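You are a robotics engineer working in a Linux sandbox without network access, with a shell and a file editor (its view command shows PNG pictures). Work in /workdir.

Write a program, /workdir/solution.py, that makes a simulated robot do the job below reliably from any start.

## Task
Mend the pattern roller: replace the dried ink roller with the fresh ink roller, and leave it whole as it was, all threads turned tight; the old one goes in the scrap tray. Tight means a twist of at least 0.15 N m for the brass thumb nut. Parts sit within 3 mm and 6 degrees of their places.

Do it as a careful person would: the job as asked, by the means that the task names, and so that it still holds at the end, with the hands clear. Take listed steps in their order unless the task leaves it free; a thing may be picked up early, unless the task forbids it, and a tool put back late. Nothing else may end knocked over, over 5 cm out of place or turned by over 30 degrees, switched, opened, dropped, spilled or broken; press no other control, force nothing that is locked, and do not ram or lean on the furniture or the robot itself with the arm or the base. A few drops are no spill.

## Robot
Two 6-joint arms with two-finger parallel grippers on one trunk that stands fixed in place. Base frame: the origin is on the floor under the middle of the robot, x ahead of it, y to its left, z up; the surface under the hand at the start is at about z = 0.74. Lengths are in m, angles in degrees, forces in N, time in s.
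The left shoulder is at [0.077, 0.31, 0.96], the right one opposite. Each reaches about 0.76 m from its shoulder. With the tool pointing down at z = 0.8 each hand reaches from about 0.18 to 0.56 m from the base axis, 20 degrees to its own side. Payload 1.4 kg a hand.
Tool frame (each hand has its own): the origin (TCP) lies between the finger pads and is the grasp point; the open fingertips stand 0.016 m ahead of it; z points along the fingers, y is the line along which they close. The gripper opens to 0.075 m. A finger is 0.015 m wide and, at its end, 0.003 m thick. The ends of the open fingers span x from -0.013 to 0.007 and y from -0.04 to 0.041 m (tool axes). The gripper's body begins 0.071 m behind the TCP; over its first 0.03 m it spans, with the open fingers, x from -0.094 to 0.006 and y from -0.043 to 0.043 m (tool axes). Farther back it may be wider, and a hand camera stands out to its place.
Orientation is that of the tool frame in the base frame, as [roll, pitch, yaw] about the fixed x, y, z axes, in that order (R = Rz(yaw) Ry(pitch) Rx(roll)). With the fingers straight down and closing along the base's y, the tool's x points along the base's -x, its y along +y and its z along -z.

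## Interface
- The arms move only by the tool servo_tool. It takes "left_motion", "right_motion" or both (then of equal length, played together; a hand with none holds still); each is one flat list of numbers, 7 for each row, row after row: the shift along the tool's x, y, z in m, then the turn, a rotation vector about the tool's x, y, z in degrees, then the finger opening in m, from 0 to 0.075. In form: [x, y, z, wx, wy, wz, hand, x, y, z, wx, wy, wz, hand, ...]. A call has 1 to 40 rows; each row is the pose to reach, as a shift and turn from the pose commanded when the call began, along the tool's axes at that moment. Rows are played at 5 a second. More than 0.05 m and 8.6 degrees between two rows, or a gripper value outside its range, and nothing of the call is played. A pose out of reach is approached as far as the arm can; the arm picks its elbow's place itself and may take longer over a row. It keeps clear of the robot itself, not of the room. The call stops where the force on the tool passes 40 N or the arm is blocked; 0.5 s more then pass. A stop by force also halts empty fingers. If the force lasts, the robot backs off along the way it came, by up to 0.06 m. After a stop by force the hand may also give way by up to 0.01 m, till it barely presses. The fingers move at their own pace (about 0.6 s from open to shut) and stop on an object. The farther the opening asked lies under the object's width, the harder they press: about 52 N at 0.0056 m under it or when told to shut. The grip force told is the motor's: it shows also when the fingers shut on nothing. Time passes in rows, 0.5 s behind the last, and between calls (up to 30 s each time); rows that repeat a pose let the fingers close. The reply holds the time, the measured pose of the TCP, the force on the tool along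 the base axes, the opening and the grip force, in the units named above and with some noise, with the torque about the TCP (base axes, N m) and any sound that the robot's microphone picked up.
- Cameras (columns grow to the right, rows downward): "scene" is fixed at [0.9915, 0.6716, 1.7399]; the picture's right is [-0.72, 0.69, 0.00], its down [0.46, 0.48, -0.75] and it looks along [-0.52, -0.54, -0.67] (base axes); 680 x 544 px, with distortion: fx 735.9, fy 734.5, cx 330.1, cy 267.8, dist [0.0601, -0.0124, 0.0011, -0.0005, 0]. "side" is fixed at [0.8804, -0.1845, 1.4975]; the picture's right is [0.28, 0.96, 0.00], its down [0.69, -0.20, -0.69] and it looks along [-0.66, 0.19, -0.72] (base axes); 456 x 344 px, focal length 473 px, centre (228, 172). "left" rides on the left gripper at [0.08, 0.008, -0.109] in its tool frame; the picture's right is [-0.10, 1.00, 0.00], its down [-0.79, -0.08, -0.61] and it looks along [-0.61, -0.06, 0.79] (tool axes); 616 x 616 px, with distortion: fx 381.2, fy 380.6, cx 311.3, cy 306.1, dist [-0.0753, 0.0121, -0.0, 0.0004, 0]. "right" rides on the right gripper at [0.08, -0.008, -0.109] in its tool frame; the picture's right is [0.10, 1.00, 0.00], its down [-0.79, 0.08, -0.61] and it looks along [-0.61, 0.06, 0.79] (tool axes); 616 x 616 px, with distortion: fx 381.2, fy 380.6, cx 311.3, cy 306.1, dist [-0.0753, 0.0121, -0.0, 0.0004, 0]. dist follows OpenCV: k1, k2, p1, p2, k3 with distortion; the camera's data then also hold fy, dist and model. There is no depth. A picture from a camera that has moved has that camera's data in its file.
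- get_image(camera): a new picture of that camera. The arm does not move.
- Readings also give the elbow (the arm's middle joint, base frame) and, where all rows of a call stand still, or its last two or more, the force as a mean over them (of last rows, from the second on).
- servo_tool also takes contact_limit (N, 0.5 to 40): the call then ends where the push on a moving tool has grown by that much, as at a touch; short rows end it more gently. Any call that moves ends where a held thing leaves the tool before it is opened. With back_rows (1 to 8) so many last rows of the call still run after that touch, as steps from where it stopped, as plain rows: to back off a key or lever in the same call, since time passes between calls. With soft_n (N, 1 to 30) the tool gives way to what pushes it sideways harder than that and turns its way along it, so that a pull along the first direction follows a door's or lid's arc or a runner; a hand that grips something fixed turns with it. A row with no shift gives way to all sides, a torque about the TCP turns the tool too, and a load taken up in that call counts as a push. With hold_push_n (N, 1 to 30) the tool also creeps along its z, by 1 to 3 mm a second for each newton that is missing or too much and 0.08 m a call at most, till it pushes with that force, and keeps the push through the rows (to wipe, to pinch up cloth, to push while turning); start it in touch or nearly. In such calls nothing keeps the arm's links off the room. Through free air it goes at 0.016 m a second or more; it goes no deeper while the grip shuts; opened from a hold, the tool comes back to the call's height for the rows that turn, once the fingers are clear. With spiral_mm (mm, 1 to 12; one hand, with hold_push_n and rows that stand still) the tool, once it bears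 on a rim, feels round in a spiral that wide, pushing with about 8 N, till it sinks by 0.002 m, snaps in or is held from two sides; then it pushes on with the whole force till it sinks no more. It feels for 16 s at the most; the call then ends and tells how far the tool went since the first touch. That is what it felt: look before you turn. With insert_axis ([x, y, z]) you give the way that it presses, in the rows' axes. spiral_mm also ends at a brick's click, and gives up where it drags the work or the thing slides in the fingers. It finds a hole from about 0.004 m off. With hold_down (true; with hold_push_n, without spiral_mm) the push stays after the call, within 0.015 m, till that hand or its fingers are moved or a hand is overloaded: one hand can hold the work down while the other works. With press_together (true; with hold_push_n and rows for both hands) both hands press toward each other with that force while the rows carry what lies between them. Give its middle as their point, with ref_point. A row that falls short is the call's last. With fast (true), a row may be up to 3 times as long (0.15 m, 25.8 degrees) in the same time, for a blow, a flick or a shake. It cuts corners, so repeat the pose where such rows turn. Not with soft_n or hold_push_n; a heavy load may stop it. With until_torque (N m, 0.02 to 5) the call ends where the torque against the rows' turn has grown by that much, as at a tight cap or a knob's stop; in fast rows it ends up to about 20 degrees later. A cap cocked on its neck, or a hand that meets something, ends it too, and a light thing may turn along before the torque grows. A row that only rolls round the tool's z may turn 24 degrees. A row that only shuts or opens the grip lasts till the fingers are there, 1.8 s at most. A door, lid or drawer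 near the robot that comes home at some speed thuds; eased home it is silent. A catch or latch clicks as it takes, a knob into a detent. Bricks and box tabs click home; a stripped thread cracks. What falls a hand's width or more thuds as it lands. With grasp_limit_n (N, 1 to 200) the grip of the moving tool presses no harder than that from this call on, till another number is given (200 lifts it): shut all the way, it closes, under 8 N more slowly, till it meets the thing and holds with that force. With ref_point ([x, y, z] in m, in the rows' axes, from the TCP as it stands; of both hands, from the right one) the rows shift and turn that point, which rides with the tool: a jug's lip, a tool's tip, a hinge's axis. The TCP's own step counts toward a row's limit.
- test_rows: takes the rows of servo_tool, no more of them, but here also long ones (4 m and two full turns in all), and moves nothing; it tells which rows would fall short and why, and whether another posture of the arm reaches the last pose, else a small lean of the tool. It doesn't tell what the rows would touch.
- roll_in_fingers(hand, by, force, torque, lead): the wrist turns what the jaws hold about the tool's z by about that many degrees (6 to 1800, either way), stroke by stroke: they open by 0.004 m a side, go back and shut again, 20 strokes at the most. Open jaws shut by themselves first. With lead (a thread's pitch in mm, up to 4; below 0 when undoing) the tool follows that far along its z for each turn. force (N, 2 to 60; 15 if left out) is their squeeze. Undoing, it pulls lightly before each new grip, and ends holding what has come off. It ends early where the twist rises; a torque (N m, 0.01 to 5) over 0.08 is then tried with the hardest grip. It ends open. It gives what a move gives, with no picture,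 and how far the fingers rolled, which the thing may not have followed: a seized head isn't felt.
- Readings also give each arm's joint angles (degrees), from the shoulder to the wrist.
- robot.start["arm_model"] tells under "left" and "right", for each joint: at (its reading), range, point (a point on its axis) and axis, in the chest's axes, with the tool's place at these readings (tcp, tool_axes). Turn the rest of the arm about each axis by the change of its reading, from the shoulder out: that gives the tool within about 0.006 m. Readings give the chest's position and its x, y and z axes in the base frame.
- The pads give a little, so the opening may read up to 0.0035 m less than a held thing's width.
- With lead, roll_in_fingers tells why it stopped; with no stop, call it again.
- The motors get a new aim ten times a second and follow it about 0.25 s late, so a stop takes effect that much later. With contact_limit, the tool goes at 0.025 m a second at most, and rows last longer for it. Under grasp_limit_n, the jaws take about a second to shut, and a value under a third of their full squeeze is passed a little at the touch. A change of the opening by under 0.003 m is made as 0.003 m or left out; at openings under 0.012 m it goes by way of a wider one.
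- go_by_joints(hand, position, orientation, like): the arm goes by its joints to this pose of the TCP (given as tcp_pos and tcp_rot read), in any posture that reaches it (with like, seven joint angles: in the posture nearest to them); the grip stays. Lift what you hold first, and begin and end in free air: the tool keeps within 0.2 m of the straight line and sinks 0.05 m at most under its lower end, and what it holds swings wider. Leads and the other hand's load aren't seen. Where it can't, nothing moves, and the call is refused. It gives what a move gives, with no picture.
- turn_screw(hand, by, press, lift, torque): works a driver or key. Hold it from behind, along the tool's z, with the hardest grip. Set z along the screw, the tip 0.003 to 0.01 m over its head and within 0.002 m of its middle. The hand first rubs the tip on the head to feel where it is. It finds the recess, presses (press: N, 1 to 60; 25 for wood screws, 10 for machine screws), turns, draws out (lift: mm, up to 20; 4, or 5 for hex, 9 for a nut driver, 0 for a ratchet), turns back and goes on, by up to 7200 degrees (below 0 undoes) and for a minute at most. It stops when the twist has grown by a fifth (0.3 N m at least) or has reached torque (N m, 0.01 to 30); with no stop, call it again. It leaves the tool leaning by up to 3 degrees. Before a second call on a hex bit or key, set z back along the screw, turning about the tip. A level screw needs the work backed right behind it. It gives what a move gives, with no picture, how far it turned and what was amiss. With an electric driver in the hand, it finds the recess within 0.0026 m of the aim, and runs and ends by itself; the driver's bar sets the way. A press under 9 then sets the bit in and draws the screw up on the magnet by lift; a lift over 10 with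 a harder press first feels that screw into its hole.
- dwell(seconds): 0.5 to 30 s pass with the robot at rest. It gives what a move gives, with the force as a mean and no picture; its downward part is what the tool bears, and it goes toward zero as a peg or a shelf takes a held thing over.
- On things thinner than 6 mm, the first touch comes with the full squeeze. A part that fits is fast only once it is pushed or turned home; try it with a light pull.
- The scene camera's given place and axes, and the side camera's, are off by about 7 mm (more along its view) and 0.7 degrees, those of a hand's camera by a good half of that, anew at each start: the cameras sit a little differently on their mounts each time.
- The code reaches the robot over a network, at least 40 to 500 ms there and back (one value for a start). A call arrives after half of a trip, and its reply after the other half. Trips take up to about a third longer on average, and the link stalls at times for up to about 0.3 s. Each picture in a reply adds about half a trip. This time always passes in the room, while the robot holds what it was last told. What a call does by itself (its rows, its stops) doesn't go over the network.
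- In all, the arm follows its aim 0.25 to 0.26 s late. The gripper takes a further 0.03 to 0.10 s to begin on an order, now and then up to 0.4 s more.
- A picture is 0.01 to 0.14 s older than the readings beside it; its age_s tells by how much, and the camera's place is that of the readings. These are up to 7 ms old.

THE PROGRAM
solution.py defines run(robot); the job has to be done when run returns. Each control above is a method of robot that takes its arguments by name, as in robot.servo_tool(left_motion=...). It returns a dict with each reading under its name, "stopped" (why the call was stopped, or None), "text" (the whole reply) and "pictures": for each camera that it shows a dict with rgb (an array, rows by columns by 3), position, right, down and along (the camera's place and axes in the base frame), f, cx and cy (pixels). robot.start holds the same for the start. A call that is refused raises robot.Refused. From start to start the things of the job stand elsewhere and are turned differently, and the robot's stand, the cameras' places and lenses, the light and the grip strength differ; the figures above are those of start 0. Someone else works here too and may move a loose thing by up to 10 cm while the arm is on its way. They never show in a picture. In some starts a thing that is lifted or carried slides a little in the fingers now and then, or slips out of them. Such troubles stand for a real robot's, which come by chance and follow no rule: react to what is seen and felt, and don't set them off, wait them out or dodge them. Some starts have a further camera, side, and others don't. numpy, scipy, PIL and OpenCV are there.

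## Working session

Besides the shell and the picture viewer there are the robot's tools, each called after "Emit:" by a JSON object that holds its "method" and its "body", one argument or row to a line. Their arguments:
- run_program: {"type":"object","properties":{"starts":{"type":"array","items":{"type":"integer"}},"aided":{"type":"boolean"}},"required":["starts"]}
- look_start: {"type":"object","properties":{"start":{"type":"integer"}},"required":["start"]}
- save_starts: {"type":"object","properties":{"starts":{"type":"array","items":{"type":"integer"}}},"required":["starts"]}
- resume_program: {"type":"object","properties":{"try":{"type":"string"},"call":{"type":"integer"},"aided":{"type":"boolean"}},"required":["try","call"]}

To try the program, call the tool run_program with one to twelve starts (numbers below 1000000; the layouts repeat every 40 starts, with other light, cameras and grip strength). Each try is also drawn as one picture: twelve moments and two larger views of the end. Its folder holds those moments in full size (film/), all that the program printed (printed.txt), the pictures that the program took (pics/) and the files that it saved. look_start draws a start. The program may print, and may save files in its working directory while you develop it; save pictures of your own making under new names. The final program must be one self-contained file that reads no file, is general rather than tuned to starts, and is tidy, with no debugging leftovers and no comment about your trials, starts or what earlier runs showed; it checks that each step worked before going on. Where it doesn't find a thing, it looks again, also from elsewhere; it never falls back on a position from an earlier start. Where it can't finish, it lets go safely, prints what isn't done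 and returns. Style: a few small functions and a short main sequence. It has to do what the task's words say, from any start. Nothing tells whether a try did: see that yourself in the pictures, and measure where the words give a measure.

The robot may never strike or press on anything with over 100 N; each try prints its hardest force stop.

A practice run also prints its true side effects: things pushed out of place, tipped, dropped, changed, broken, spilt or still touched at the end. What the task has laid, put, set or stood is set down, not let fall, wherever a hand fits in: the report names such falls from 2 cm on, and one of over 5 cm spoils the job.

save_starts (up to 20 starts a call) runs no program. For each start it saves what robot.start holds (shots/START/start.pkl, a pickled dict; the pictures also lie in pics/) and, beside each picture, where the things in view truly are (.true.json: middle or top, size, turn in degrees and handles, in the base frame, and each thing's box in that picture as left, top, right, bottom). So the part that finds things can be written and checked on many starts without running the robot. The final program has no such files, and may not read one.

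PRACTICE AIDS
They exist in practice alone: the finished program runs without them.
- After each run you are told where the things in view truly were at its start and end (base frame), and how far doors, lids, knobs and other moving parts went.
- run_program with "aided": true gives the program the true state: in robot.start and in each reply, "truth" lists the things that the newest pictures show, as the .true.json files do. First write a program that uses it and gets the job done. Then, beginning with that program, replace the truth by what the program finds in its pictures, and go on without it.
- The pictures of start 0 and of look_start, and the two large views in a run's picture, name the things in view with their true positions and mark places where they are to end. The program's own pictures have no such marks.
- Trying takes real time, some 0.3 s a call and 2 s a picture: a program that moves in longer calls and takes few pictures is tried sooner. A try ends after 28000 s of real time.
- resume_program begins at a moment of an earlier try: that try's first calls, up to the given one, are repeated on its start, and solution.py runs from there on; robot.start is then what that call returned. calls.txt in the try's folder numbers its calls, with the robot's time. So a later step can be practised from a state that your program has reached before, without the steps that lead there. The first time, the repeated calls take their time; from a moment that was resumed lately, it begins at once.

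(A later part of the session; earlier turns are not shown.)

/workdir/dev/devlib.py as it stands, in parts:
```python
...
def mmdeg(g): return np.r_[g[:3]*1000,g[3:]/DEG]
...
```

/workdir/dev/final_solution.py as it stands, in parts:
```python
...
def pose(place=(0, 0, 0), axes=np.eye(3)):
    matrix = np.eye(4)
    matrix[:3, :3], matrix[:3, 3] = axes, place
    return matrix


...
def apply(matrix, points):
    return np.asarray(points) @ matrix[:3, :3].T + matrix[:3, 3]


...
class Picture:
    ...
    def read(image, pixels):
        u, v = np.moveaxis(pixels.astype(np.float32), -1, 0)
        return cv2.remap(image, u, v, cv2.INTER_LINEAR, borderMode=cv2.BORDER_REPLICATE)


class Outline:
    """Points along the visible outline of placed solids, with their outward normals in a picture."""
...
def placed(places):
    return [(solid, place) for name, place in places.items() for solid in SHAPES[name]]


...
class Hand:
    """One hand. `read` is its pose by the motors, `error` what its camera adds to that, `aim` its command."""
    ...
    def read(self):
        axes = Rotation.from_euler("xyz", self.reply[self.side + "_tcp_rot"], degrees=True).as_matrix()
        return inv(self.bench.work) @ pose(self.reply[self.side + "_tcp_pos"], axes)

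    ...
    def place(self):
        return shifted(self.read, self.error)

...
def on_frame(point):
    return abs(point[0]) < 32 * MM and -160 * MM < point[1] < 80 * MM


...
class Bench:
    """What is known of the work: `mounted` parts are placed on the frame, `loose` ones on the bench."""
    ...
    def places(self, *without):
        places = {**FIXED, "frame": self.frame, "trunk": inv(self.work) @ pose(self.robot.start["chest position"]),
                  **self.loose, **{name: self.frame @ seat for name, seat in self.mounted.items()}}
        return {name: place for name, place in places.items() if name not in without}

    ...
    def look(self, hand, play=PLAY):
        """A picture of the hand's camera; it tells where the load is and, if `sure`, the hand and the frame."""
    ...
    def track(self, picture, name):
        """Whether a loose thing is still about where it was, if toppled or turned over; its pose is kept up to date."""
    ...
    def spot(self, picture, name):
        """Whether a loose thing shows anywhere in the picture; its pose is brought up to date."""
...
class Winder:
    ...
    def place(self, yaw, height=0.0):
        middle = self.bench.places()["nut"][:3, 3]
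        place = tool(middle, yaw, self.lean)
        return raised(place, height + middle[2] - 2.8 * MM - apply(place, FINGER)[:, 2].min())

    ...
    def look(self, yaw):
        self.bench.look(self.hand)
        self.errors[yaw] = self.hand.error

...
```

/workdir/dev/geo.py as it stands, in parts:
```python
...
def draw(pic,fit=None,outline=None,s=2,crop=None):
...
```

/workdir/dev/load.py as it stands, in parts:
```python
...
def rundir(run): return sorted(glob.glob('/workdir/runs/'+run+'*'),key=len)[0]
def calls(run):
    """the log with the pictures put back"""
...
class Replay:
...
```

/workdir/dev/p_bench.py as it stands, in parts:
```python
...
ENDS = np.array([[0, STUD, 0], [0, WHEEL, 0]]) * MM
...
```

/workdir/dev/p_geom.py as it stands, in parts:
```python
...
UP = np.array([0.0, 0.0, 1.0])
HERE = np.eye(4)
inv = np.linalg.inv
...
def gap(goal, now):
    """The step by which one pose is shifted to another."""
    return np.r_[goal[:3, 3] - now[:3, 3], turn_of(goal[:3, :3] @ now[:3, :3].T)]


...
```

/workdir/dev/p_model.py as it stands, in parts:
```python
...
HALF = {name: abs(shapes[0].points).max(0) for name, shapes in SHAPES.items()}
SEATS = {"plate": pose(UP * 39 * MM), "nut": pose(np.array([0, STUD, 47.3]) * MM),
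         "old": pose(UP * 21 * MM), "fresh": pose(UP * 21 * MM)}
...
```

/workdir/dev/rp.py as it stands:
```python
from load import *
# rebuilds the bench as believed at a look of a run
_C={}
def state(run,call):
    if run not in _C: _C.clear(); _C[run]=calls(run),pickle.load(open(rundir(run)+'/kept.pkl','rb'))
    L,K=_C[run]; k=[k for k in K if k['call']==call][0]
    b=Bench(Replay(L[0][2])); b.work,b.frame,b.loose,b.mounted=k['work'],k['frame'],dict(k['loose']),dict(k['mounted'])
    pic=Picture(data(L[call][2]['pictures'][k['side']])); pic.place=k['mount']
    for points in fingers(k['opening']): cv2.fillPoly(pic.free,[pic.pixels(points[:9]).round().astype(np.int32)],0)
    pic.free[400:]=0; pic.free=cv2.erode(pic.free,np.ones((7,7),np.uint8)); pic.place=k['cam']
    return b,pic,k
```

```bash
cd /workdir/dev; cat > t80.py <<'EOF'
from rp import *
from scipy.spatial.transform import Rotation as R
D='/workdir/runs/037_start4016/pics/'
L=calls('038_start4016'); K=pickle.load(open(rundir('038_start4016')+'/kept.pkl','rb'))
k=[k for k in K if k['call']<=228][-1]
b=Bench(Replay(L[0][2])); b.work,b.frame,b.loose,b.mounted=k['work'],k['frame'],dict(k['loose']),dict(k['mounted'])
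for h,s in zip(b.hands,k['hands']): h.__dict__.update(s)
def campose(j): return pose(j['position'],R.from_matrix(np.array([j['right'],j['down'],j['along']]).T).as_matrix())
given={}
for h in b.hands:
    given[h.side]=inv(b.work@Hand(b,h.side).read)@campose(L[0][2]['pictures'][h.side])
fs=sorted(glob.glob(D+'*.png'),key=lambda f:int(os.path.basename(f).split('_')[0]))
fs=[(int(os.path.basename(f).split('_')[0]),os.path.basename(f)[:-4].split('_')[1],f) for f in fs]
def seg(lo,hi): return [x for x in fs if lo<=x[0]<=hi and x[1]!='scene']
def feed(side,f,opening):
    h=b.hands[side=='right']; j=json.load(open(f[:-4]+'.json')); p=campose(j)@inv(given[side])
    h.reply={**h.reply,side+'_tcp_pos':p[:3,3],side+'_tcp_rot':R.from_matrix(p[:3,:3]).as_euler('xyz',degrees=True),side+'_opening':opening}
    b.robot.next={**j,'file':f}; return h
def attempt(lo,gripcall,hi,ims=()):
    out=[]
    for n,side,f in seg(lo,hi):
        h=feed(side,f,0.0314 if gripcall<=n<hi else 0.046 if n<gripcall else 0.042)
        if n==hi: b.loose['plate'],h.load=h.place@h.hold,None
        pic=b.look(h)
        if not h.load: b.track(pic,'plate')
        if n==gripcall: h.load,h.hold='plate',inv(h.place)@b.loose.pop('plate')
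        p=h.place@h.hold if h.load else b.loose['plate']
        holes=ENDS-UP*HALF['plate'][2]
        off=apply(p,holes)-apply(b.frame@SEATS['plate'],holes)
        print(n,side[0],int(b.sure),'pl',mmdeg(gap(p,HERE)).round(1),'fr',mmdeg(gap(b.frame,HERE))[[0,1,5]].round(1),'off',(off*1000).round(1).ravel() if h.load and on_frame(p[:3,3]) else '','err',mmdeg(h.error).round(1))
        if n in ims: out.append(draw(pic,outline=Outline(pic,placed({**b.places('trunk'),'plate':p})))[100:820,200:1040])
    return out
if __name__=='__main__':
    o=attempt(267,279,331,(290,292,297,331))
    o+=attempt(336,345,406,(361,))
    o+=attempt(411,418,471,(444,))
    cv2.imwrite('/workdir/v/m.png',cv2.resize(np.vstack([np.hstack(o[:3]),np.hstack(o[3:6])]),None,fx=.75,fy=.75,interpolation=cv2.INTER_AREA))
EOF
python3 t80.py | sed 's/  */ /g'
```

```text
267 r 1 pl [-89.1 -31.1 10.7 0. 0. -0.1] fr [0.3 0.3 0.6] off err [-8.2 -0.5 -0.6 0.1 -1.3 -2.5]
272 r 1 pl [-89.1 -30.9 10.7 -0. 0. -0.1] fr [0.3 0.4 0.6] off err [-8.6 0.3 -0.7 0. -1.3 -2.4]
274 r 1 pl [-89.1 -31. 10.7 0. 0. -0. ] fr [0.4 0.3 0.8] off err [-8.4 0. -0.7 0. -1.2 -2.3]
279 r 1 pl [-89.6 -31. 10.7 0. 0. -0.1] fr [0.4 0.3 0.7] off err [-8.6 -0.2 -1.4 0. -1.1 -2.3]
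283 r 1 pl [ 3.4 -0.7 72.8 -0.3 -0.4 0.1] fr [0.5 0.2 0.8] off [ 2.4 -0.9 34. 3.4 -0.9 33.6] err [-7.9 1.1 -1.3 -0. -1.1 -2.2]
285 r 1 pl [ 1.1 -1.3 57.8 -0.1 -0.1 1. ] fr [0.6 0.1 0.8] off [ 0.6 -1.4 18.9 0.4 -1.4 18.7] err [-7. -0.2 -1.5 -0.1 -1.1 -2.4]
287 r 1 pl [-0. 1. 59.5 0.2 0.2 1.2] fr [0.5 0. 0.7] off [-0.2 1. 20.4 -0.9 1. 20.6] err [-7.9 0.6 -1.1 -0.1 -1.2 -2.2]
290 r 1 pl [-0.2 0.1 59.1 0.1 0.2 1.1] fr [-0. 0.2 0.6] off [ 0.2 -0.1 20. -0.6 -0.1 20.2] err [-8. 0.9 -1.3 -0.1 -1.1 -2.2]
292 r 1 pl [ 0.2 -0.1 45.6 -7.2 0.2 0.9] fr [-0.1 0.2 0.7] off [ 0.4 -0.4 12.3 0. -1.1 1.1] err [-7.6 0.3 -1.4 -0. -1.2 -2.3]
295 r 1 pl [-0.4 -0.2 56.9 -6.9 -0. 0.9] fr [-0.1 0.2 0.7] off [-0.1 -0.5 23.3 -0.5 -1.1 12.7] err [-7. -0.3 -1.4 -0. -1.1 -2.3]
297 r 1 pl [-0.4 1.4 58.7 -4.7 -0.3 0.8] fr [0.3 0.2 0.8] off [-0.7 1.1 23.4 -0.6 0.8 16.1] err [-8. 1. -0.9 -0.1 -1. -2.1]
299 r 1 pl [-0.1 1.2 60. -2.7 -0.4 0.9] fr [0.3 0.2 0.8] off [-0.4 0.9 23.1 -0.4 0.8 18.9] err [-8. 0.9 -0.9 -0.1 -1. -2.1]
301 r 1 pl [ 0.5 1.1 57.1 -2.6 -0.5 0.8] fr [0.2 0.3 0.8] off [ 0.4 0.8 20.2 0.4 0.7 16.1] err [-8.2 0.8 -1.1 -0.1 -1. -2.1]
303 r 1 pl [ 1.3 0.8 57.2 -2.7 -0.6 0.8] fr [0.3 0.3 0.8] off [ 1. 0.4 20.4 1.1 0.3 16.1] err [-7.7 0.2 -0.8 -0.1 -1. -2.2]
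306 r 1 pl [-0.3 0.5 58.8 -1.6 -0.2 1. ] fr [0.2 0.3 0.8] off [-0.5 0.1 21. -0.7 0.1 18.6] err [-8.5 0.7 -0.7 -0.1 -1. -2.1]
309 r 1 pl [ 0.1 -0.2 57.7 -2.8 -0.3 0.9] fr [0.3 0.2 0.8] off [-0.2 -0.5 20.8 -0.3 -0.6 16.6] err [-8.1 0.5 -1. -0.2 -1. -2.2]
311 r 1 pl [ 0.5 0. 57.2 -2.7 -0.5 0.9] fr [0.3 0.2 0.8] off [ 0.3 -0.2 20.3 0.2 -0.3 16.1] err [-7.8 0.2 -1.1 -0.1 -0.9 -2.2]
314 r 1 pl [ 0.1 -0.3 60.8 -2.2 -0.3 0.8] fr [0.2 0.3 0.8] off [-0.1 -0.6 23.5 -0.1 -0.7 20.2] err [-8.2 0.8 -0.8 -0.2 -0.9 -2.1]
316 r 1 pl [-0.9 0.3 59.8 -1.6 -0.3 1. ] fr [0.1 0.3 0.8] off [-0.8 -0. 22. -1.2 -0.1 19.6] err [-8.3 0.8 -0.6 -0.2 -1. -2.1]
318 r 1 pl [-0.2 0.6 57.2 -2.6 -0.3 1. ] fr [0.1 0.2 0.8] off [-0.2 0.3 20.3 -0.4 0.2 16.2] err [-8.3 0.5 -0.8 -0.1 -1. -2.1]
320 r 1 pl [ 0.6 0.7 57.3 -2.8 -0.3 1. ] fr [0.3 0.1 0.9] off [ 0.3 0.5 20.5 0.2 0.4 16.2] err [-7.8 0.1 -0.8 -0.1 -0.9 -2.2]
325 r 1 pl [-86.6 -32.3 36.7 0.3 -0.4 -0.1] fr [0.9 0.6 0.8] off err [-8.1 -1.1 -0.3 0. -0.8 -2.4]
331 r 1 pl [-86.6 -32. 44.1 0.1 -0.3 -0. ] fr [1.2 0.8 0.7] off err [-8.2 -0.7 -0.5 -0. -0.8 -2.4]
336 l 1 pl [-86.6 -32. 44.1 0.1 -0.3 -0. ] fr [ 0.8 1.4 -0.1] off err [-8.1 3.9 -0.9 -0.6 -1. 1.7]
340 l 1 pl [-86.6 -32. 44.1 0.1 -0.3 -0. ] fr [ 1.4 0.9 -0.8] off err [-8.3 3.8 -1.2 -0.6 -0.8 1.5]
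342 l 1 pl [-86.6 -32. 44.1 0.1 -0.3 -0. ] fr [ 1.8 0.9 -1.6] off err [-8.1 4. -1.4 -0.5 -0.8 1.5]
345 l 1 pl [-86.6 -32. 44.1 0.1 -0.3 -0. ] fr [ 1.5 0.4 -0.5] off err [-7.9 4.3 -1.3 -0.5 -0.8 1.5]
349 l 1 pl [ 9.6 2.7 107.6 0.3 -1. 0.4] fr [ 1.9 -0.5 -0.6] off [ 8.6 3.3 68.4 7. 3.3 68.9] err [-7.7 2.7 -0.6 -0.4 -0.7 1.4]
351 l 1 pl [ 5.2 1. 93.2 0.3 -0.6 -0.4] fr [ 2.1 -0.5 -0.7] off [ 3.4 1.5 54. 2.9 1.5 54.4] err [-6.6 3.9 -0.7 -0.3 -0.7 1.5]
353 l 1 pl [ 3.1 1.4 91.8 -0.1 -0.3 -0.8] fr [ 2.1 -0.7 -0.7] off [ 0.9 2.2 52.9 1.1 2.2 52.8] err [-6.8 3.7 -0.3 -0.3 -0.6 1.5]
355 l 1 pl [ 3.3 0.5 91.9 0.1 -0.1 -0.9] fr [ 2.1 -0.6 -0.7] off [ 1.1 1.1 52.8 1.3 1. 53. ] err [-6.4 4. -0.7 -0.3 -0.6 1.5]
357 l 1 pl [ 1.6 0.6 91.8 0.1 -0. -0.7] fr [ 3.6 -1.8 -1.2] off [-1.5 2.4 52.8 -2.4 2.4 52.9] err [-7. 3.6 -0.3 -0.3 -0.6 1.4]
359 l 1 pl [ 1. 0.9 91.9 0. -0.1 -0.5] fr [-0.2 0.3 0.1] off [ 0.7 0.6 52.8 1.6 0.6 52.9] err [-7.3 3.2 -0.7 -0.3 -0.6 1.3]
361 l 1 pl [ 2. 0.3 91.7 -0.1 -0.2 -0.4] fr [-0.5 0. 0.2] off [ 2. 0.2 52.7 3. 0.2 52.6] err [-7.5 2.8 -0.7 -0.3 -0.6 1.3]
363 l 1 pl [ 2. 0.9 91.9 0.2 -0.3 -0.2] fr [-0.2 0.4 0.1] off [ 2. 0.6 52.8 2.4 0.6 53.1] err [-7. 3.1 -0.6 -0.3 -0.6 1.3]
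366 l 1 pl [ 2. 1. 91.9 0.2 -0.2 -0.1] fr [-0.3 0.2 0.1] off [ 2.1 0.8 52.7 2.5 0.8 53.1] err [-7.4 2.7 -0.7 -0.3 -0.6 1.3]
368 l 1 pl [ 1.6 1.5 91.9 0.3 -0.2 -0.1] fr [-0.4 -0.1 0.2] off [ 1.8 1.6 52.7 2.3 1.6 53.2] err [-8. 2.4 -0.6 -0.3 -0.6 1.3]
370 l 1 pl [ 1.5 1.7 92.7 0. -0.5 -0.1] fr [-0.7 -0.2 0.2] off [ 1.9 2. 53.7 2.4 2. 53.8] err [-8.2 2.1 -0.6 -0.3 -0.6 1.2]
372 l 1 pl [ 1.5 2.2 90.8 -0. -0.6 -0.1] fr [-0.6 0.3 0.2] off [ 1.9 2. 51.9 2.3 2. 51.8] err [-7.7 2.6 -0.9 -0.3 -0.6 1.3]
374 l 1 pl [ 2.6 1.6 90. -0.2 -0.7 -0. ] fr [-0.4 0.5 0.1] off [ 2.9 1.2 51.2 3.1 1.2 50.9] err [-7.8 2.5 -0.7 -0.3 -0.6 1.3]
377 l 1 pl [ 2.2 3.3 90.2 0.3 -0.5 0.1] fr [-0.3 0.6 0.1] off [ 2.5 2.7 51. 2.5 2.7 51.4] err [-7.8 2.4 -0.6 -0.4 -0.7 1.3]
379 l 1 pl [ 2.3 3.2 89.9 0.3 -0.5 0.1] fr [-0. 1. 0.] off [ 2.4 2.3 50.7 2.3 2.2 51.2] err [-7.5 2.6 -0.8 -0.3 -0.6 1.3]
381 l 1 pl [ 2.3 3.3 90. 0.2 -0.6 0.1] fr [0. 0.8 0. ] off [ 2.4 2.6 50.8 2.2 2.6 51.2] err [-7.6 2.5 -0.6 -0.3 -0.6 1.3]
384 l 1 pl [ 1.8 1.9 91.5 0.9 -0.5 -0.2] fr [ 0.5 1.4 -0.2] off [ 1.3 0.6 51.8 1.3 0.5 53.2] err [-7.2 3.5 -0.5 -0.4 -0.6 1.4]
386 l 1 pl [ 1.6 2. 90. 1. -0.4 -0.2] fr [ 0.6 1.5 -0.2] off [ 1.1 0.6 50.2 1.1 0.6 51.8] err [-7. 3.4 -0.9 -0.3 -0.6 1.4]
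389 l 1 pl [ 2.3 1.7 89.9 0.9 -0.4 -0.1] fr [ 0.6 1.4 -0.2] off [ 1.8 0.3 50.1 1.7 0.3 51.6] err [-7.2 3.3 -0.7 -0.4 -0.6 1.4]
392 l 1 pl [ 2.5 2.3 91.2 1.8 -0.3 -0.2] fr [ 0.6 1.3 -0.2] off [ 1.9 1.1 50.9 1.9 1. 53.6] err [-7. 3.2 -0.7 -0.4 -0.6 1.4]
394 l 1 pl [ 2.6 2.3 90.2 1.7 -0.4 -0.2] fr [ 0.5 1.3 -0.2] off [ 2.1 1.1 49.9 2. 1.1 52.5] err [-7. 3.5 -0.9 -0.3 -0.6 1.4]
396 l 1 pl [ 2.5 2.4 90.1 1.7 -0.4 -0.2] fr [ 0.4 1.3 -0.2] off [ 2. 1.1 49.7 2. 1.1 52.4] err [-6.8 3.7 -0.7 -0.4 -0.6 1.4]
401 l 1 pl [-81.5 -33. 68. 3.5 -1.2 0.2] fr [ 0.8 1.1 -0.6] off err [-9.6 2.8 -1.3 -0.7 -0.9 1.3]
406 l 1 pl [-79. -33.3 77. 4. -1. 0.6] fr [ 0.6 -0. -0.6] off err [-9.4 3.5 -1.9 -0.6 -0.9 1.5]
411 r 1 pl [-79. -33.3 77. 4. -1. 0.6] fr [ 0.5 -0.3 -0.7] off err [-8.3 -0.6 0. -0.1 -1.1 -2.4]
414 r 1 pl [-79. -33.3 77. 4. -1. 0.6] fr [ 0.8 -0.7 -0.8] off err [-8. -0.8 0. -0.1 -1. -2.3]
416 r 0 pl [-79. -33.3 77. 4. -1. 0.6] fr [ 0.8 -0.7 -0.8] off err [-8. -0.8 0. -0.1 -1. -2.3]
418 r 0 pl [-79. -33.3 77. 4. -1. 0.6] fr [ 0.8 -0.7 -0.8] off err [-8. -0.8 0. -0.1 -1. -2.3]
422 r 1 pl [ 8.2 -2.1 138.9 4.1 -1.5 -0.9] fr [ 0.5 -1.7 -0.9] off [ 7.9 -0.1 96.7 7.8 -0.3 103.1] err [-8.3 0.8 -0.6 -0.1 -0.9 -2.2]
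425 r 1 pl [ 1.5 -2.8 124.7 3.8 -1.2 0.1] fr [ 0.7 -1.8 -0.7] off [ 1.5 -0.7 82.8 0.2 -0.8 88.6] err [-7.6 -0.4 -0.4 -0.1 -1. -2.3]
427 r 1 pl [ -0.3 -2.4 124.9 4.2 -0.9 0.7] fr [ 0.8 -2. -0.5] off [-0.1 -0. 82.7 -2.1 -0.3 89.1] err [-6.5 -0.8 -0.5 -0.2 -1. -2.4]
429 r 1 pl [ -0.8 -2.4 124.8 4.1 -0.8 0.8] fr [ 0.7 -2.1 -0.4] off [-0.5 0.1 82.6 -2.4 -0.2 89. ] err [-7.1 -0.4 -0.6 -0.1 -1. -2.4]
431 r 1 pl [ 0.2 -1.6 124.7 4.1 -0.9 0.8] fr [ 0.5 -1.9 -0.2] off [ 0.6 0.7 82.5 -1. 0.4 88.9] err [-7.6 0.3 -0.3 -0.1 -1. -2.2]
433 r 1 pl [ -0.4 -2. 124.7 4.1 -0.8 0.8] fr [ 0.5 -1.8 -0.1] off [-0.1 0.1 82.6 -1.6 -0.1 88.9] err [-7.4 -0.3 -0.7 -0.2 -1. -2.3]
435 r 1 pl [ -0.1 -2.7 122.7 4.4 -1.2 0.8] fr [ 0.4 -1.6 0. ] off [ 0.3 -0.7 80.3 -1. -1. 87.1] err [-7.1 -1. -0.8 -0.1 -1. -2.4]
437 r 1 pl [ -0.3 -2.8 122.7 4.4 -1.2 0.9] fr [ 0.4 -2.1 0.3] off [-0.2 -0.4 80.3 -1.1 -0.7 87.1] err [-7.1 -0.9 -0.7 -0.1 -1. -2.4]
440 r 1 pl [ -1.3 -2.1 123.8 4.6 -1.3 1. ] fr [ 0.6 -2. 0.3] off [-1.3 0.4 81.3 -2.4 0.1 88.3] err [-7.3 -0.4 -0.7 -0.2 -0.9 -2.3]
442 r 1 pl [ -1.2 -2.1 122.5 4.7 -1.4 1. ] fr [ 0.5 -2.1 0.3] off [-1.1 0.4 79.9 -2.2 0.1 87.1] err [-7.9 0.2 -0.8 -0.1 -1. -2.2]
444 r 1 pl [ -0.1 -1.3 110.6 5.2 -1.5 1. ] fr [ 1.7 -1.7 0.8] off [-1.5 0.8 67.6 -2.1 0.4 75.6] err [-7. -1.2 -0.4 -0.1 -1. -2.4]
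447 r 1 pl [ -1.8 -3.4 124.1 5.5 -1.2 1.2] fr [ 0.6 -1.8 0.6] off [-1.9 -1.1 80.8 -2.9 -1.5 89.3] err [-8.2 0.6 -0. -0.1 -1. -2.1]
449 r 1 pl [ -1.3 -4.5 123.8 5.9 -1.1 1. ] fr [ 0.2 -1.9 0.4] off [-0.9 -2. 80.2 -1.9 -2.5 89.3] err [-7.8 0. -0. -0.1 -1. -2.2]
452 r 1 pl [ 0.5 -5.1 122.4 6.4 -1.4 0.9] fr [-0.1 -2. 0.6] off [ 1. -2.4 78.5 0.3 -3. 88.3] err [-7.5 -0.2 -0.4 -0. -1. -2.3]
454 r 1 pl [ 0.2 -5.3 122.3 6.3 -1.3 0.9] fr [-0.1 -2.2 0.8] off [ 0.5 -2.5 78.4 0.2 -3.1 88.2] err [-7.4 -0.8 -0.6 -0.1 -1. -2.3]
457 r 1 pl [ -1.4 -5.9 123.9 6.4 -1. 0.9] fr [ 0.1 -2.3 0.9] off [-1.5 -3. 79.9 -1.6 -3.5 89.8] err [-7.8 -0.6 -0.5 -0.2 -0.9 -2.3]
459 r 1 pl [ -1.4 -5.8 122.4 6.5 -1.1 1. ] fr [ 0.3 -2.2 0.8] off [-1.5 -3. 78.3 -1.7 -3.6 88.3] err [-7.8 -0.5 -0.7 -0.1 -0.9 -2.2]
461 r 1 pl [ -1. -5.9 122.4 6.6 -1.2 0.9] fr [ 0.6 -2.3 0.7] off [-1.2 -2.9 78.3 -1.7 -3.5 88.4] err [-7.5 -0.8 -0.5 -0.1 -1. -2.3]
466 r 1 pl [-73.1 -39.7 101.6 9.6 -1. 0.7] fr [ 2.2 -2.2 0.7] off err [-8.2 -0.9 0.4 -0.1 -0.8 -2.2]
471 r 1 pl [-73.9 -40.5 108.1 9.8 -1.5 0.5] fr [ 2.5 -2.3 0.5] off err [-8.5 -1. -0.4 -0.1 -0.7 -2.3]
```

View /workdir/v/m.png

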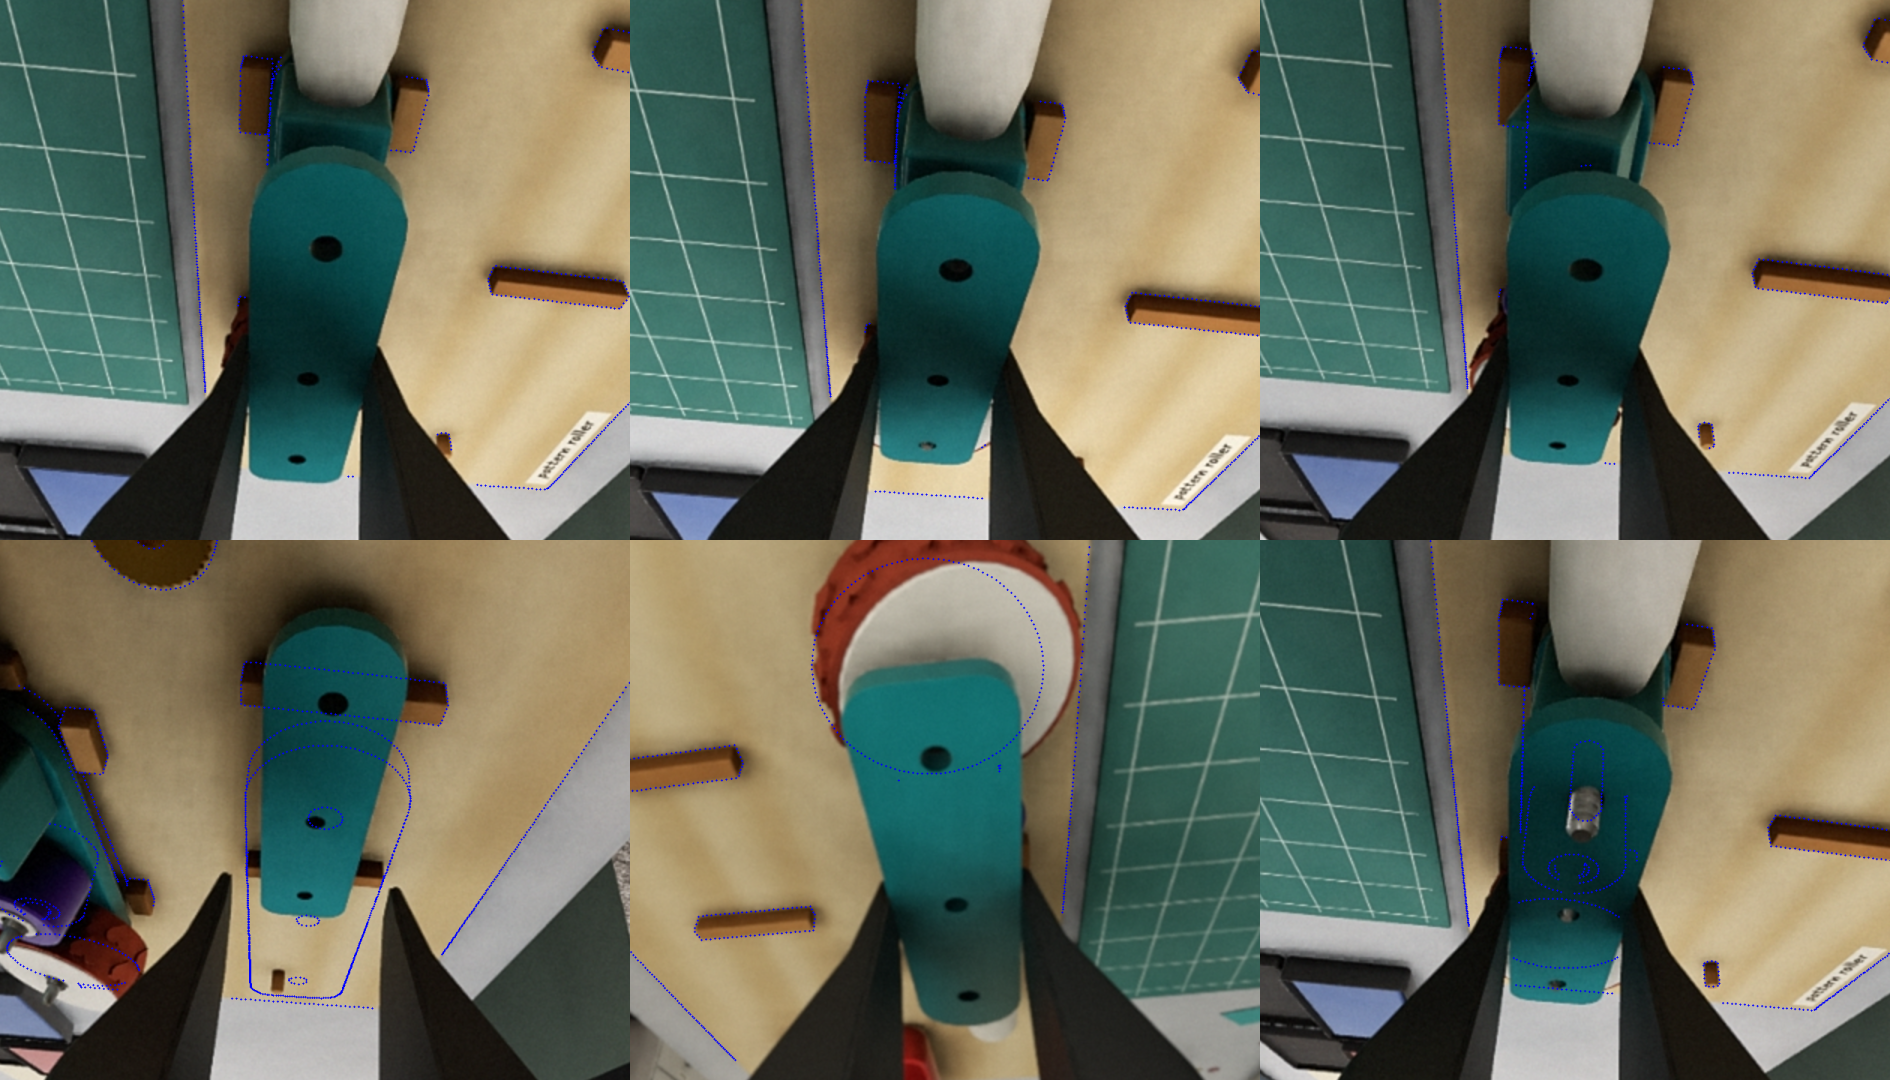

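```bash
cd /workdir/dev; python3 - <<'EOF'
s=open('t80.py').read()
s=s.replace("if n==hi: b.loose['plate'],h.load=h.place@h.hold,None","if n==hi: h.load=None")
s=s.replace("if not h.load: b.track(pic,'plate')","if not h.load: b.track(pic,'plate') or b.spot(pic,'plate')")
s=s.replace("p=h.place@h.hold if h.load else b.loose['plate']","p=h.place@h.hold if h.load else b.loose.get('plate',HERE)")
s=s.replace("        print(n,side[0]","        if Q[0]: print(n,side[0]").replace(",'err',mmdeg(h.error).round(1))",")").replace("D='/workdir","Q=[0]\nD='/workdir")
s=s[:s.index("if __name__")]
s+='''if __name__=='__main__':
    attempt(267,279,331); attempt(336,345,406); Q[0]=1
    o=attempt(411,418,471,(418,444,452,471))
    o+=attempt(476,487,546,(510,546))
    o+=[o[0]*0]*6
    cv2.imwrite('/workdir/v/m.png',cv2.resize(np.vstack([np.hstack(o[:3]),np.hstack(o[3:6])]),None,fx=.75,fy=.75,interpolation=cv2.INTER_AREA))
'''
open('t80.py','w').write(s)
EOF
python3 t80.py | sed 's/  */ /g'
```

```text
411 r 1 pl [-79.6 -31. 10.7 0. 0. 0.5] fr [ 0.6 0.7 -0.6] off 
414 r 1 pl [-79.5 -31.1 10.7 0. 0. 0.5] fr [ 0.8 0.5 -0.8] off 
416 r 1 pl [-79.5 -31. 10.7 -0. 0. 0.5] fr [ 1. 0. -1.1] off 
418 r 1 pl [-79.7 -31. 10.7 0. 0. 0.5] fr [ 2.4 0.1 -0.9] off 
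422 r 1 pl [ 9.4 -0.9 73.2 0.1 -0.4 -1.2] fr [ 0. -0.2 0.3] off [ 8.3 -0.6 34.1 10.5 -0.7 34.3]
425 r 1 pl [ 2.3 -1.9 59. -0.3 -0. -0.2] fr [ 0.2 -0.3 0.3] off [ 1.7 -1.7 20.3 2.4 -1.7 19.8]
427 r 1 pl [ 0.2 -1.2 59.2 -0.1 0.1 0.5] fr [ 0.4 -0.3 0.3] off [-0.1 -0.9 20.3 -0.3 -0.9 20.1]
429 r 1 pl [-0.4 -1.2 59.2 -0.2 0.2 0.5] fr [ 0.4 -0.3 0.3] off [-0.6 -0.8 20.3 -1. -0.8 20. ]
431 r 1 pl [ 0.7 -0.3 59.1 -0.3 0.1 0.5] fr [ 0.2 -0.3 0.3] off [ 0.6 -0. 20.3 0.2 -0. 19.9]
433 r 1 pl [ 0. -0.9 59.1 -0.4 0.1 0.6] fr [ 0.3 -0.4 0.3] off [-0.1 -0.5 20.4 -0.5 -0.5 19.8]
435 r 1 pl [ 0.8 -1.3 57.2 -3.1 -0.3 0.6] fr [ 0.3 -0.8 0.5] off [ 0.6 -0.6 20.6 0.4 -0.7 15.8]
437 r 1 pl [ 0.5 -1.4 57.2 -3.2 -0.2 0.6] fr [ 0.2 -1.1 0.7] off [ 0.3 -0.4 20.7 0.4 -0.5 15.7]
440 r 1 pl [-0.3 -0.4 58.3 -3. -0.4 0.8] fr [ 0.5 -1.1 0.7] off [-0.7 0.6 21.7 -0.8 0.5 17. ]
442 r 1 pl [-0.1 -0.4 57.1 -3.2 -0.5 0.8] fr [ 0.4 -1.2 0.7] off [-0.3 0.7 20.5 -0.5 0.6 15.6]
444 r 1 pl [ 1.1 1.1 45. 2.1 -0.3 1. ] fr [ 0.4 -1.3 0.7] off [0.9 2.6 4.4 0.5 2.6 7.7]
447 r 1 pl [-1. -0.7 58.8 -0.9 -0.2 1.2] fr [-0.7 -1.4 0.6] off [ 0.2 0.7 20.4 -0.7 0.6 19.1]
449 r 1 pl [-0.6 -1.4 58.5 -1.3 -0.2 1. ] fr [ 0.1 -1.4 0.5] off [-0.3 -0. 20.5 -1. -0.1 18.5]
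452 r 1 pl [ 1.5 -1.5 57.2 -3. -0.6 0.9] fr [-0.1 -1.5 0.7] off [ 1.8 -0. 20.6 1.5 -0.1 16. ]
454 r 1 pl [ 1.1 -1.8 57.1 -3.1 -0.5 0.9] fr [-0.1 -1.7 0.8] off [ 1.4 -0.2 20.6 1.3 -0.3 15.7]
457 r 1 pl [-0.9 -2.3 58.7 -3. -0.2 1. ] fr [ 0.1 -1.9 0.9] off [-0.9 -0.5 22.1 -1. -0.6 17.4]
459 r 1 pl [-0.7 -2.2 57.2 -3.2 -0.4 1. ] fr [ 0.3 -1.8 0.8] off [-0.8 -0.4 20.7 -1. -0.6 15.8]
461 r 1 pl [-0.1 -2. 57.2 -3.1 -0.5 0.9] fr [ 0.6 -1.9 0.7] off [-0.5 -0.2 20.7 -0.8 -0.3 15.8]
466 r 1 pl [-72.5 -32.3 36.6 -0.1 0. 0.7] fr [ 1.9 -0.5 -0. ] off 
471 r 1 pl [-72.8 -32.5 10.7 0. 0. 0.5] fr [ 2.1 0.1 -0.4] off 
476 l 1 pl [-72.8 -32.6 10.7 -0. 0. 0.6] fr [ 4.2 -3.1 0.3] off 
479 l 1 pl [-73.2 -30.9 12.5 -0.4 -3.5 1.5] fr [ 2.1 -1. -0.1] off 
481 l 1 pl [-73.1 -33.5 10.2 -1.9 0.1 2. ] fr [ 3.2 -1.8 0.1] off 
487 l 1 pl [-74.1 -34.8 9.5 -0.4 1.3 1. ] fr [ 0.4 -1.4 0.1] off 
491 l 1 pl [ 7.8 1.3 74.7 -0. -1. 0.5] fr [ 1.4 -2.3 -0.3] off [ 7. 3.6 35.8 5.9 3.6 35.7]
494 l 1 pl [ 3.3 -1.9 59.1 0. 0.2 -1.1] fr [ 1.7 -2.8 -0.3] off [ 1. 0.9 20.1 2.2 0.9 20.2]
496 l 1 pl [ 0.7 -2.3 59.1 -0.1 0.1 -1.3] fr [ 1.7 -2.8 -0.4] off [-1.8 0.5 20.2 -0.3 0.5 20. ]
498 l 1 pl [ 0.6 -2.1 57.3 -3. 0.3 -1.4] fr [ 1.9 -3. -0.4] off [-2.1 0.8 20.6 -0.6 0.6 16. ]
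500 l 1 pl [ 0.4 -1.9 57. -3.1 0.3 -1.3] fr [ 0.1 -0.6 -0. ] off [-0.7 -1.4 20.5 1.3 -1.6 15.7]
503 l 1 pl [ 0.1 -2.3 57.9 -3.1 0.5 -1.3] fr [ 1.6 -2.8 -0.6] off [-2.1 0.5 21.3 -0.9 0.3 16.6]
505 l 1 pl [ 0.1 -4. 58.3 -2.4 0.4 -1.7] fr [ 1.8 -2.8 -0.6] off [-2.5 -1.3 21.2 -0.8 -1.4 17.4]
507 l 1 pl [ 1.1 -4.2 58.6 -1.3 0.4 -1.4] fr [ 1.7 -2.5 -0.6] off [-1.2 -1.7 20.6 0.1 -1.7 18.6]
509 l 1 pl [ 1.5 -3.7 59.3 -0.9 -0. -1.1] fr [ 1.7 -2.4 -0.6] off [-0.6 -1.3 21. 0.3 -1.3 19.7]
511 l 1 pl [ 1.2 -3. 59.1 -0.6 -0.1 -0.9] fr [ 1.7 -2.4 -0.6] off [-0.7 -0.6 20.5 -0.2 -0.7 19.6]
513 l 1 pl [ 2. -3.6 58.9 -0.1 0.4 -0.7] fr [ 1.7 -2.4 -0.6] off [ 0.2 -1.2 20. 0.4 -1.2 19.8]
515 l 1 pl [ 1.1 -2.7 58.9 -0.2 0.3 -0.7] fr [ 1.8 -2.4 -0.6] off [-0.8 -0.3 20.1 -0.7 -0.3 19.8]
517 l 1 pl [ 2.8 -2.9 58.8 -0.3 -0.5 -0.3] fr [ 1.8 -2.4 -0.6] off [ 1.3 -0.5 20. 0.9 -0.5 19.6]
519 l 1 pl [ 3.1 -3. 56.9 -3.1 -0.8 -0.4] fr [ 2. -2.6 -0.6] off [ 1.4 -0.5 20.4 1. -0.7 15.5]
521 l 1 pl [ 3.2 -3.2 56.8 -3.1 -0.4 -0.4] fr [ 1.9 -2.6 -0.6] off [ 1.5 -0.6 20.3 1.1 -0.8 15.5]
525 l 1 pl [ 1.6 -2. 57. -3. -0.2 -0.4] fr [ 2. -2.8 -0.7] off [-0.1 0.7 20.4 -0.5 0.6 15.7]
527 l 1 pl [ 2. -2.1 56.8 -3.1 -0.4 -0.4] fr [ 2.2 -2.8 -0.7] off [ 0.1 0.6 20.2 -0.4 0.5 15.4]
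529 l 1 pl [ 3. -2.6 56.7 -3.1 -0.4 -0.4] fr [ 2.1 -2.9 -0.7] off [ 1.1 0.2 20.1 0.7 0. 15.3]
532 l 1 pl [ 1.8 -1.6 57.8 -1.6 -0.3 -0.5] fr [ 2.1 -2.7 -0.7] off [-0.1 1. 20. -0.3 1. 17.5]
534 l 1 pl [ 2.4 -1.7 56.9 -3. -0.4 -0.5] fr [ 2. -2.7 -0.7] off [ 0.5 0.9 20.2 0.3 0.8 15.7]
536 l 1 pl [ 2.5 -1.6 56.7 -3. -0.6 -0.5] fr [ 2.1 -2.7 -0.7] off [ 0.6 1. 20.1 0.3 0.9 15.4]
541 l 1 pl [-64.5 -34.7 35.8 -1.2 -1.2 0.8] fr [ 3.6 -3.2 -1.6] off 
546 l 1 pl [-63.1 -33.6 11.7 -1. 0.1 0.9] fr [2. 0.1 0.5] off 
```

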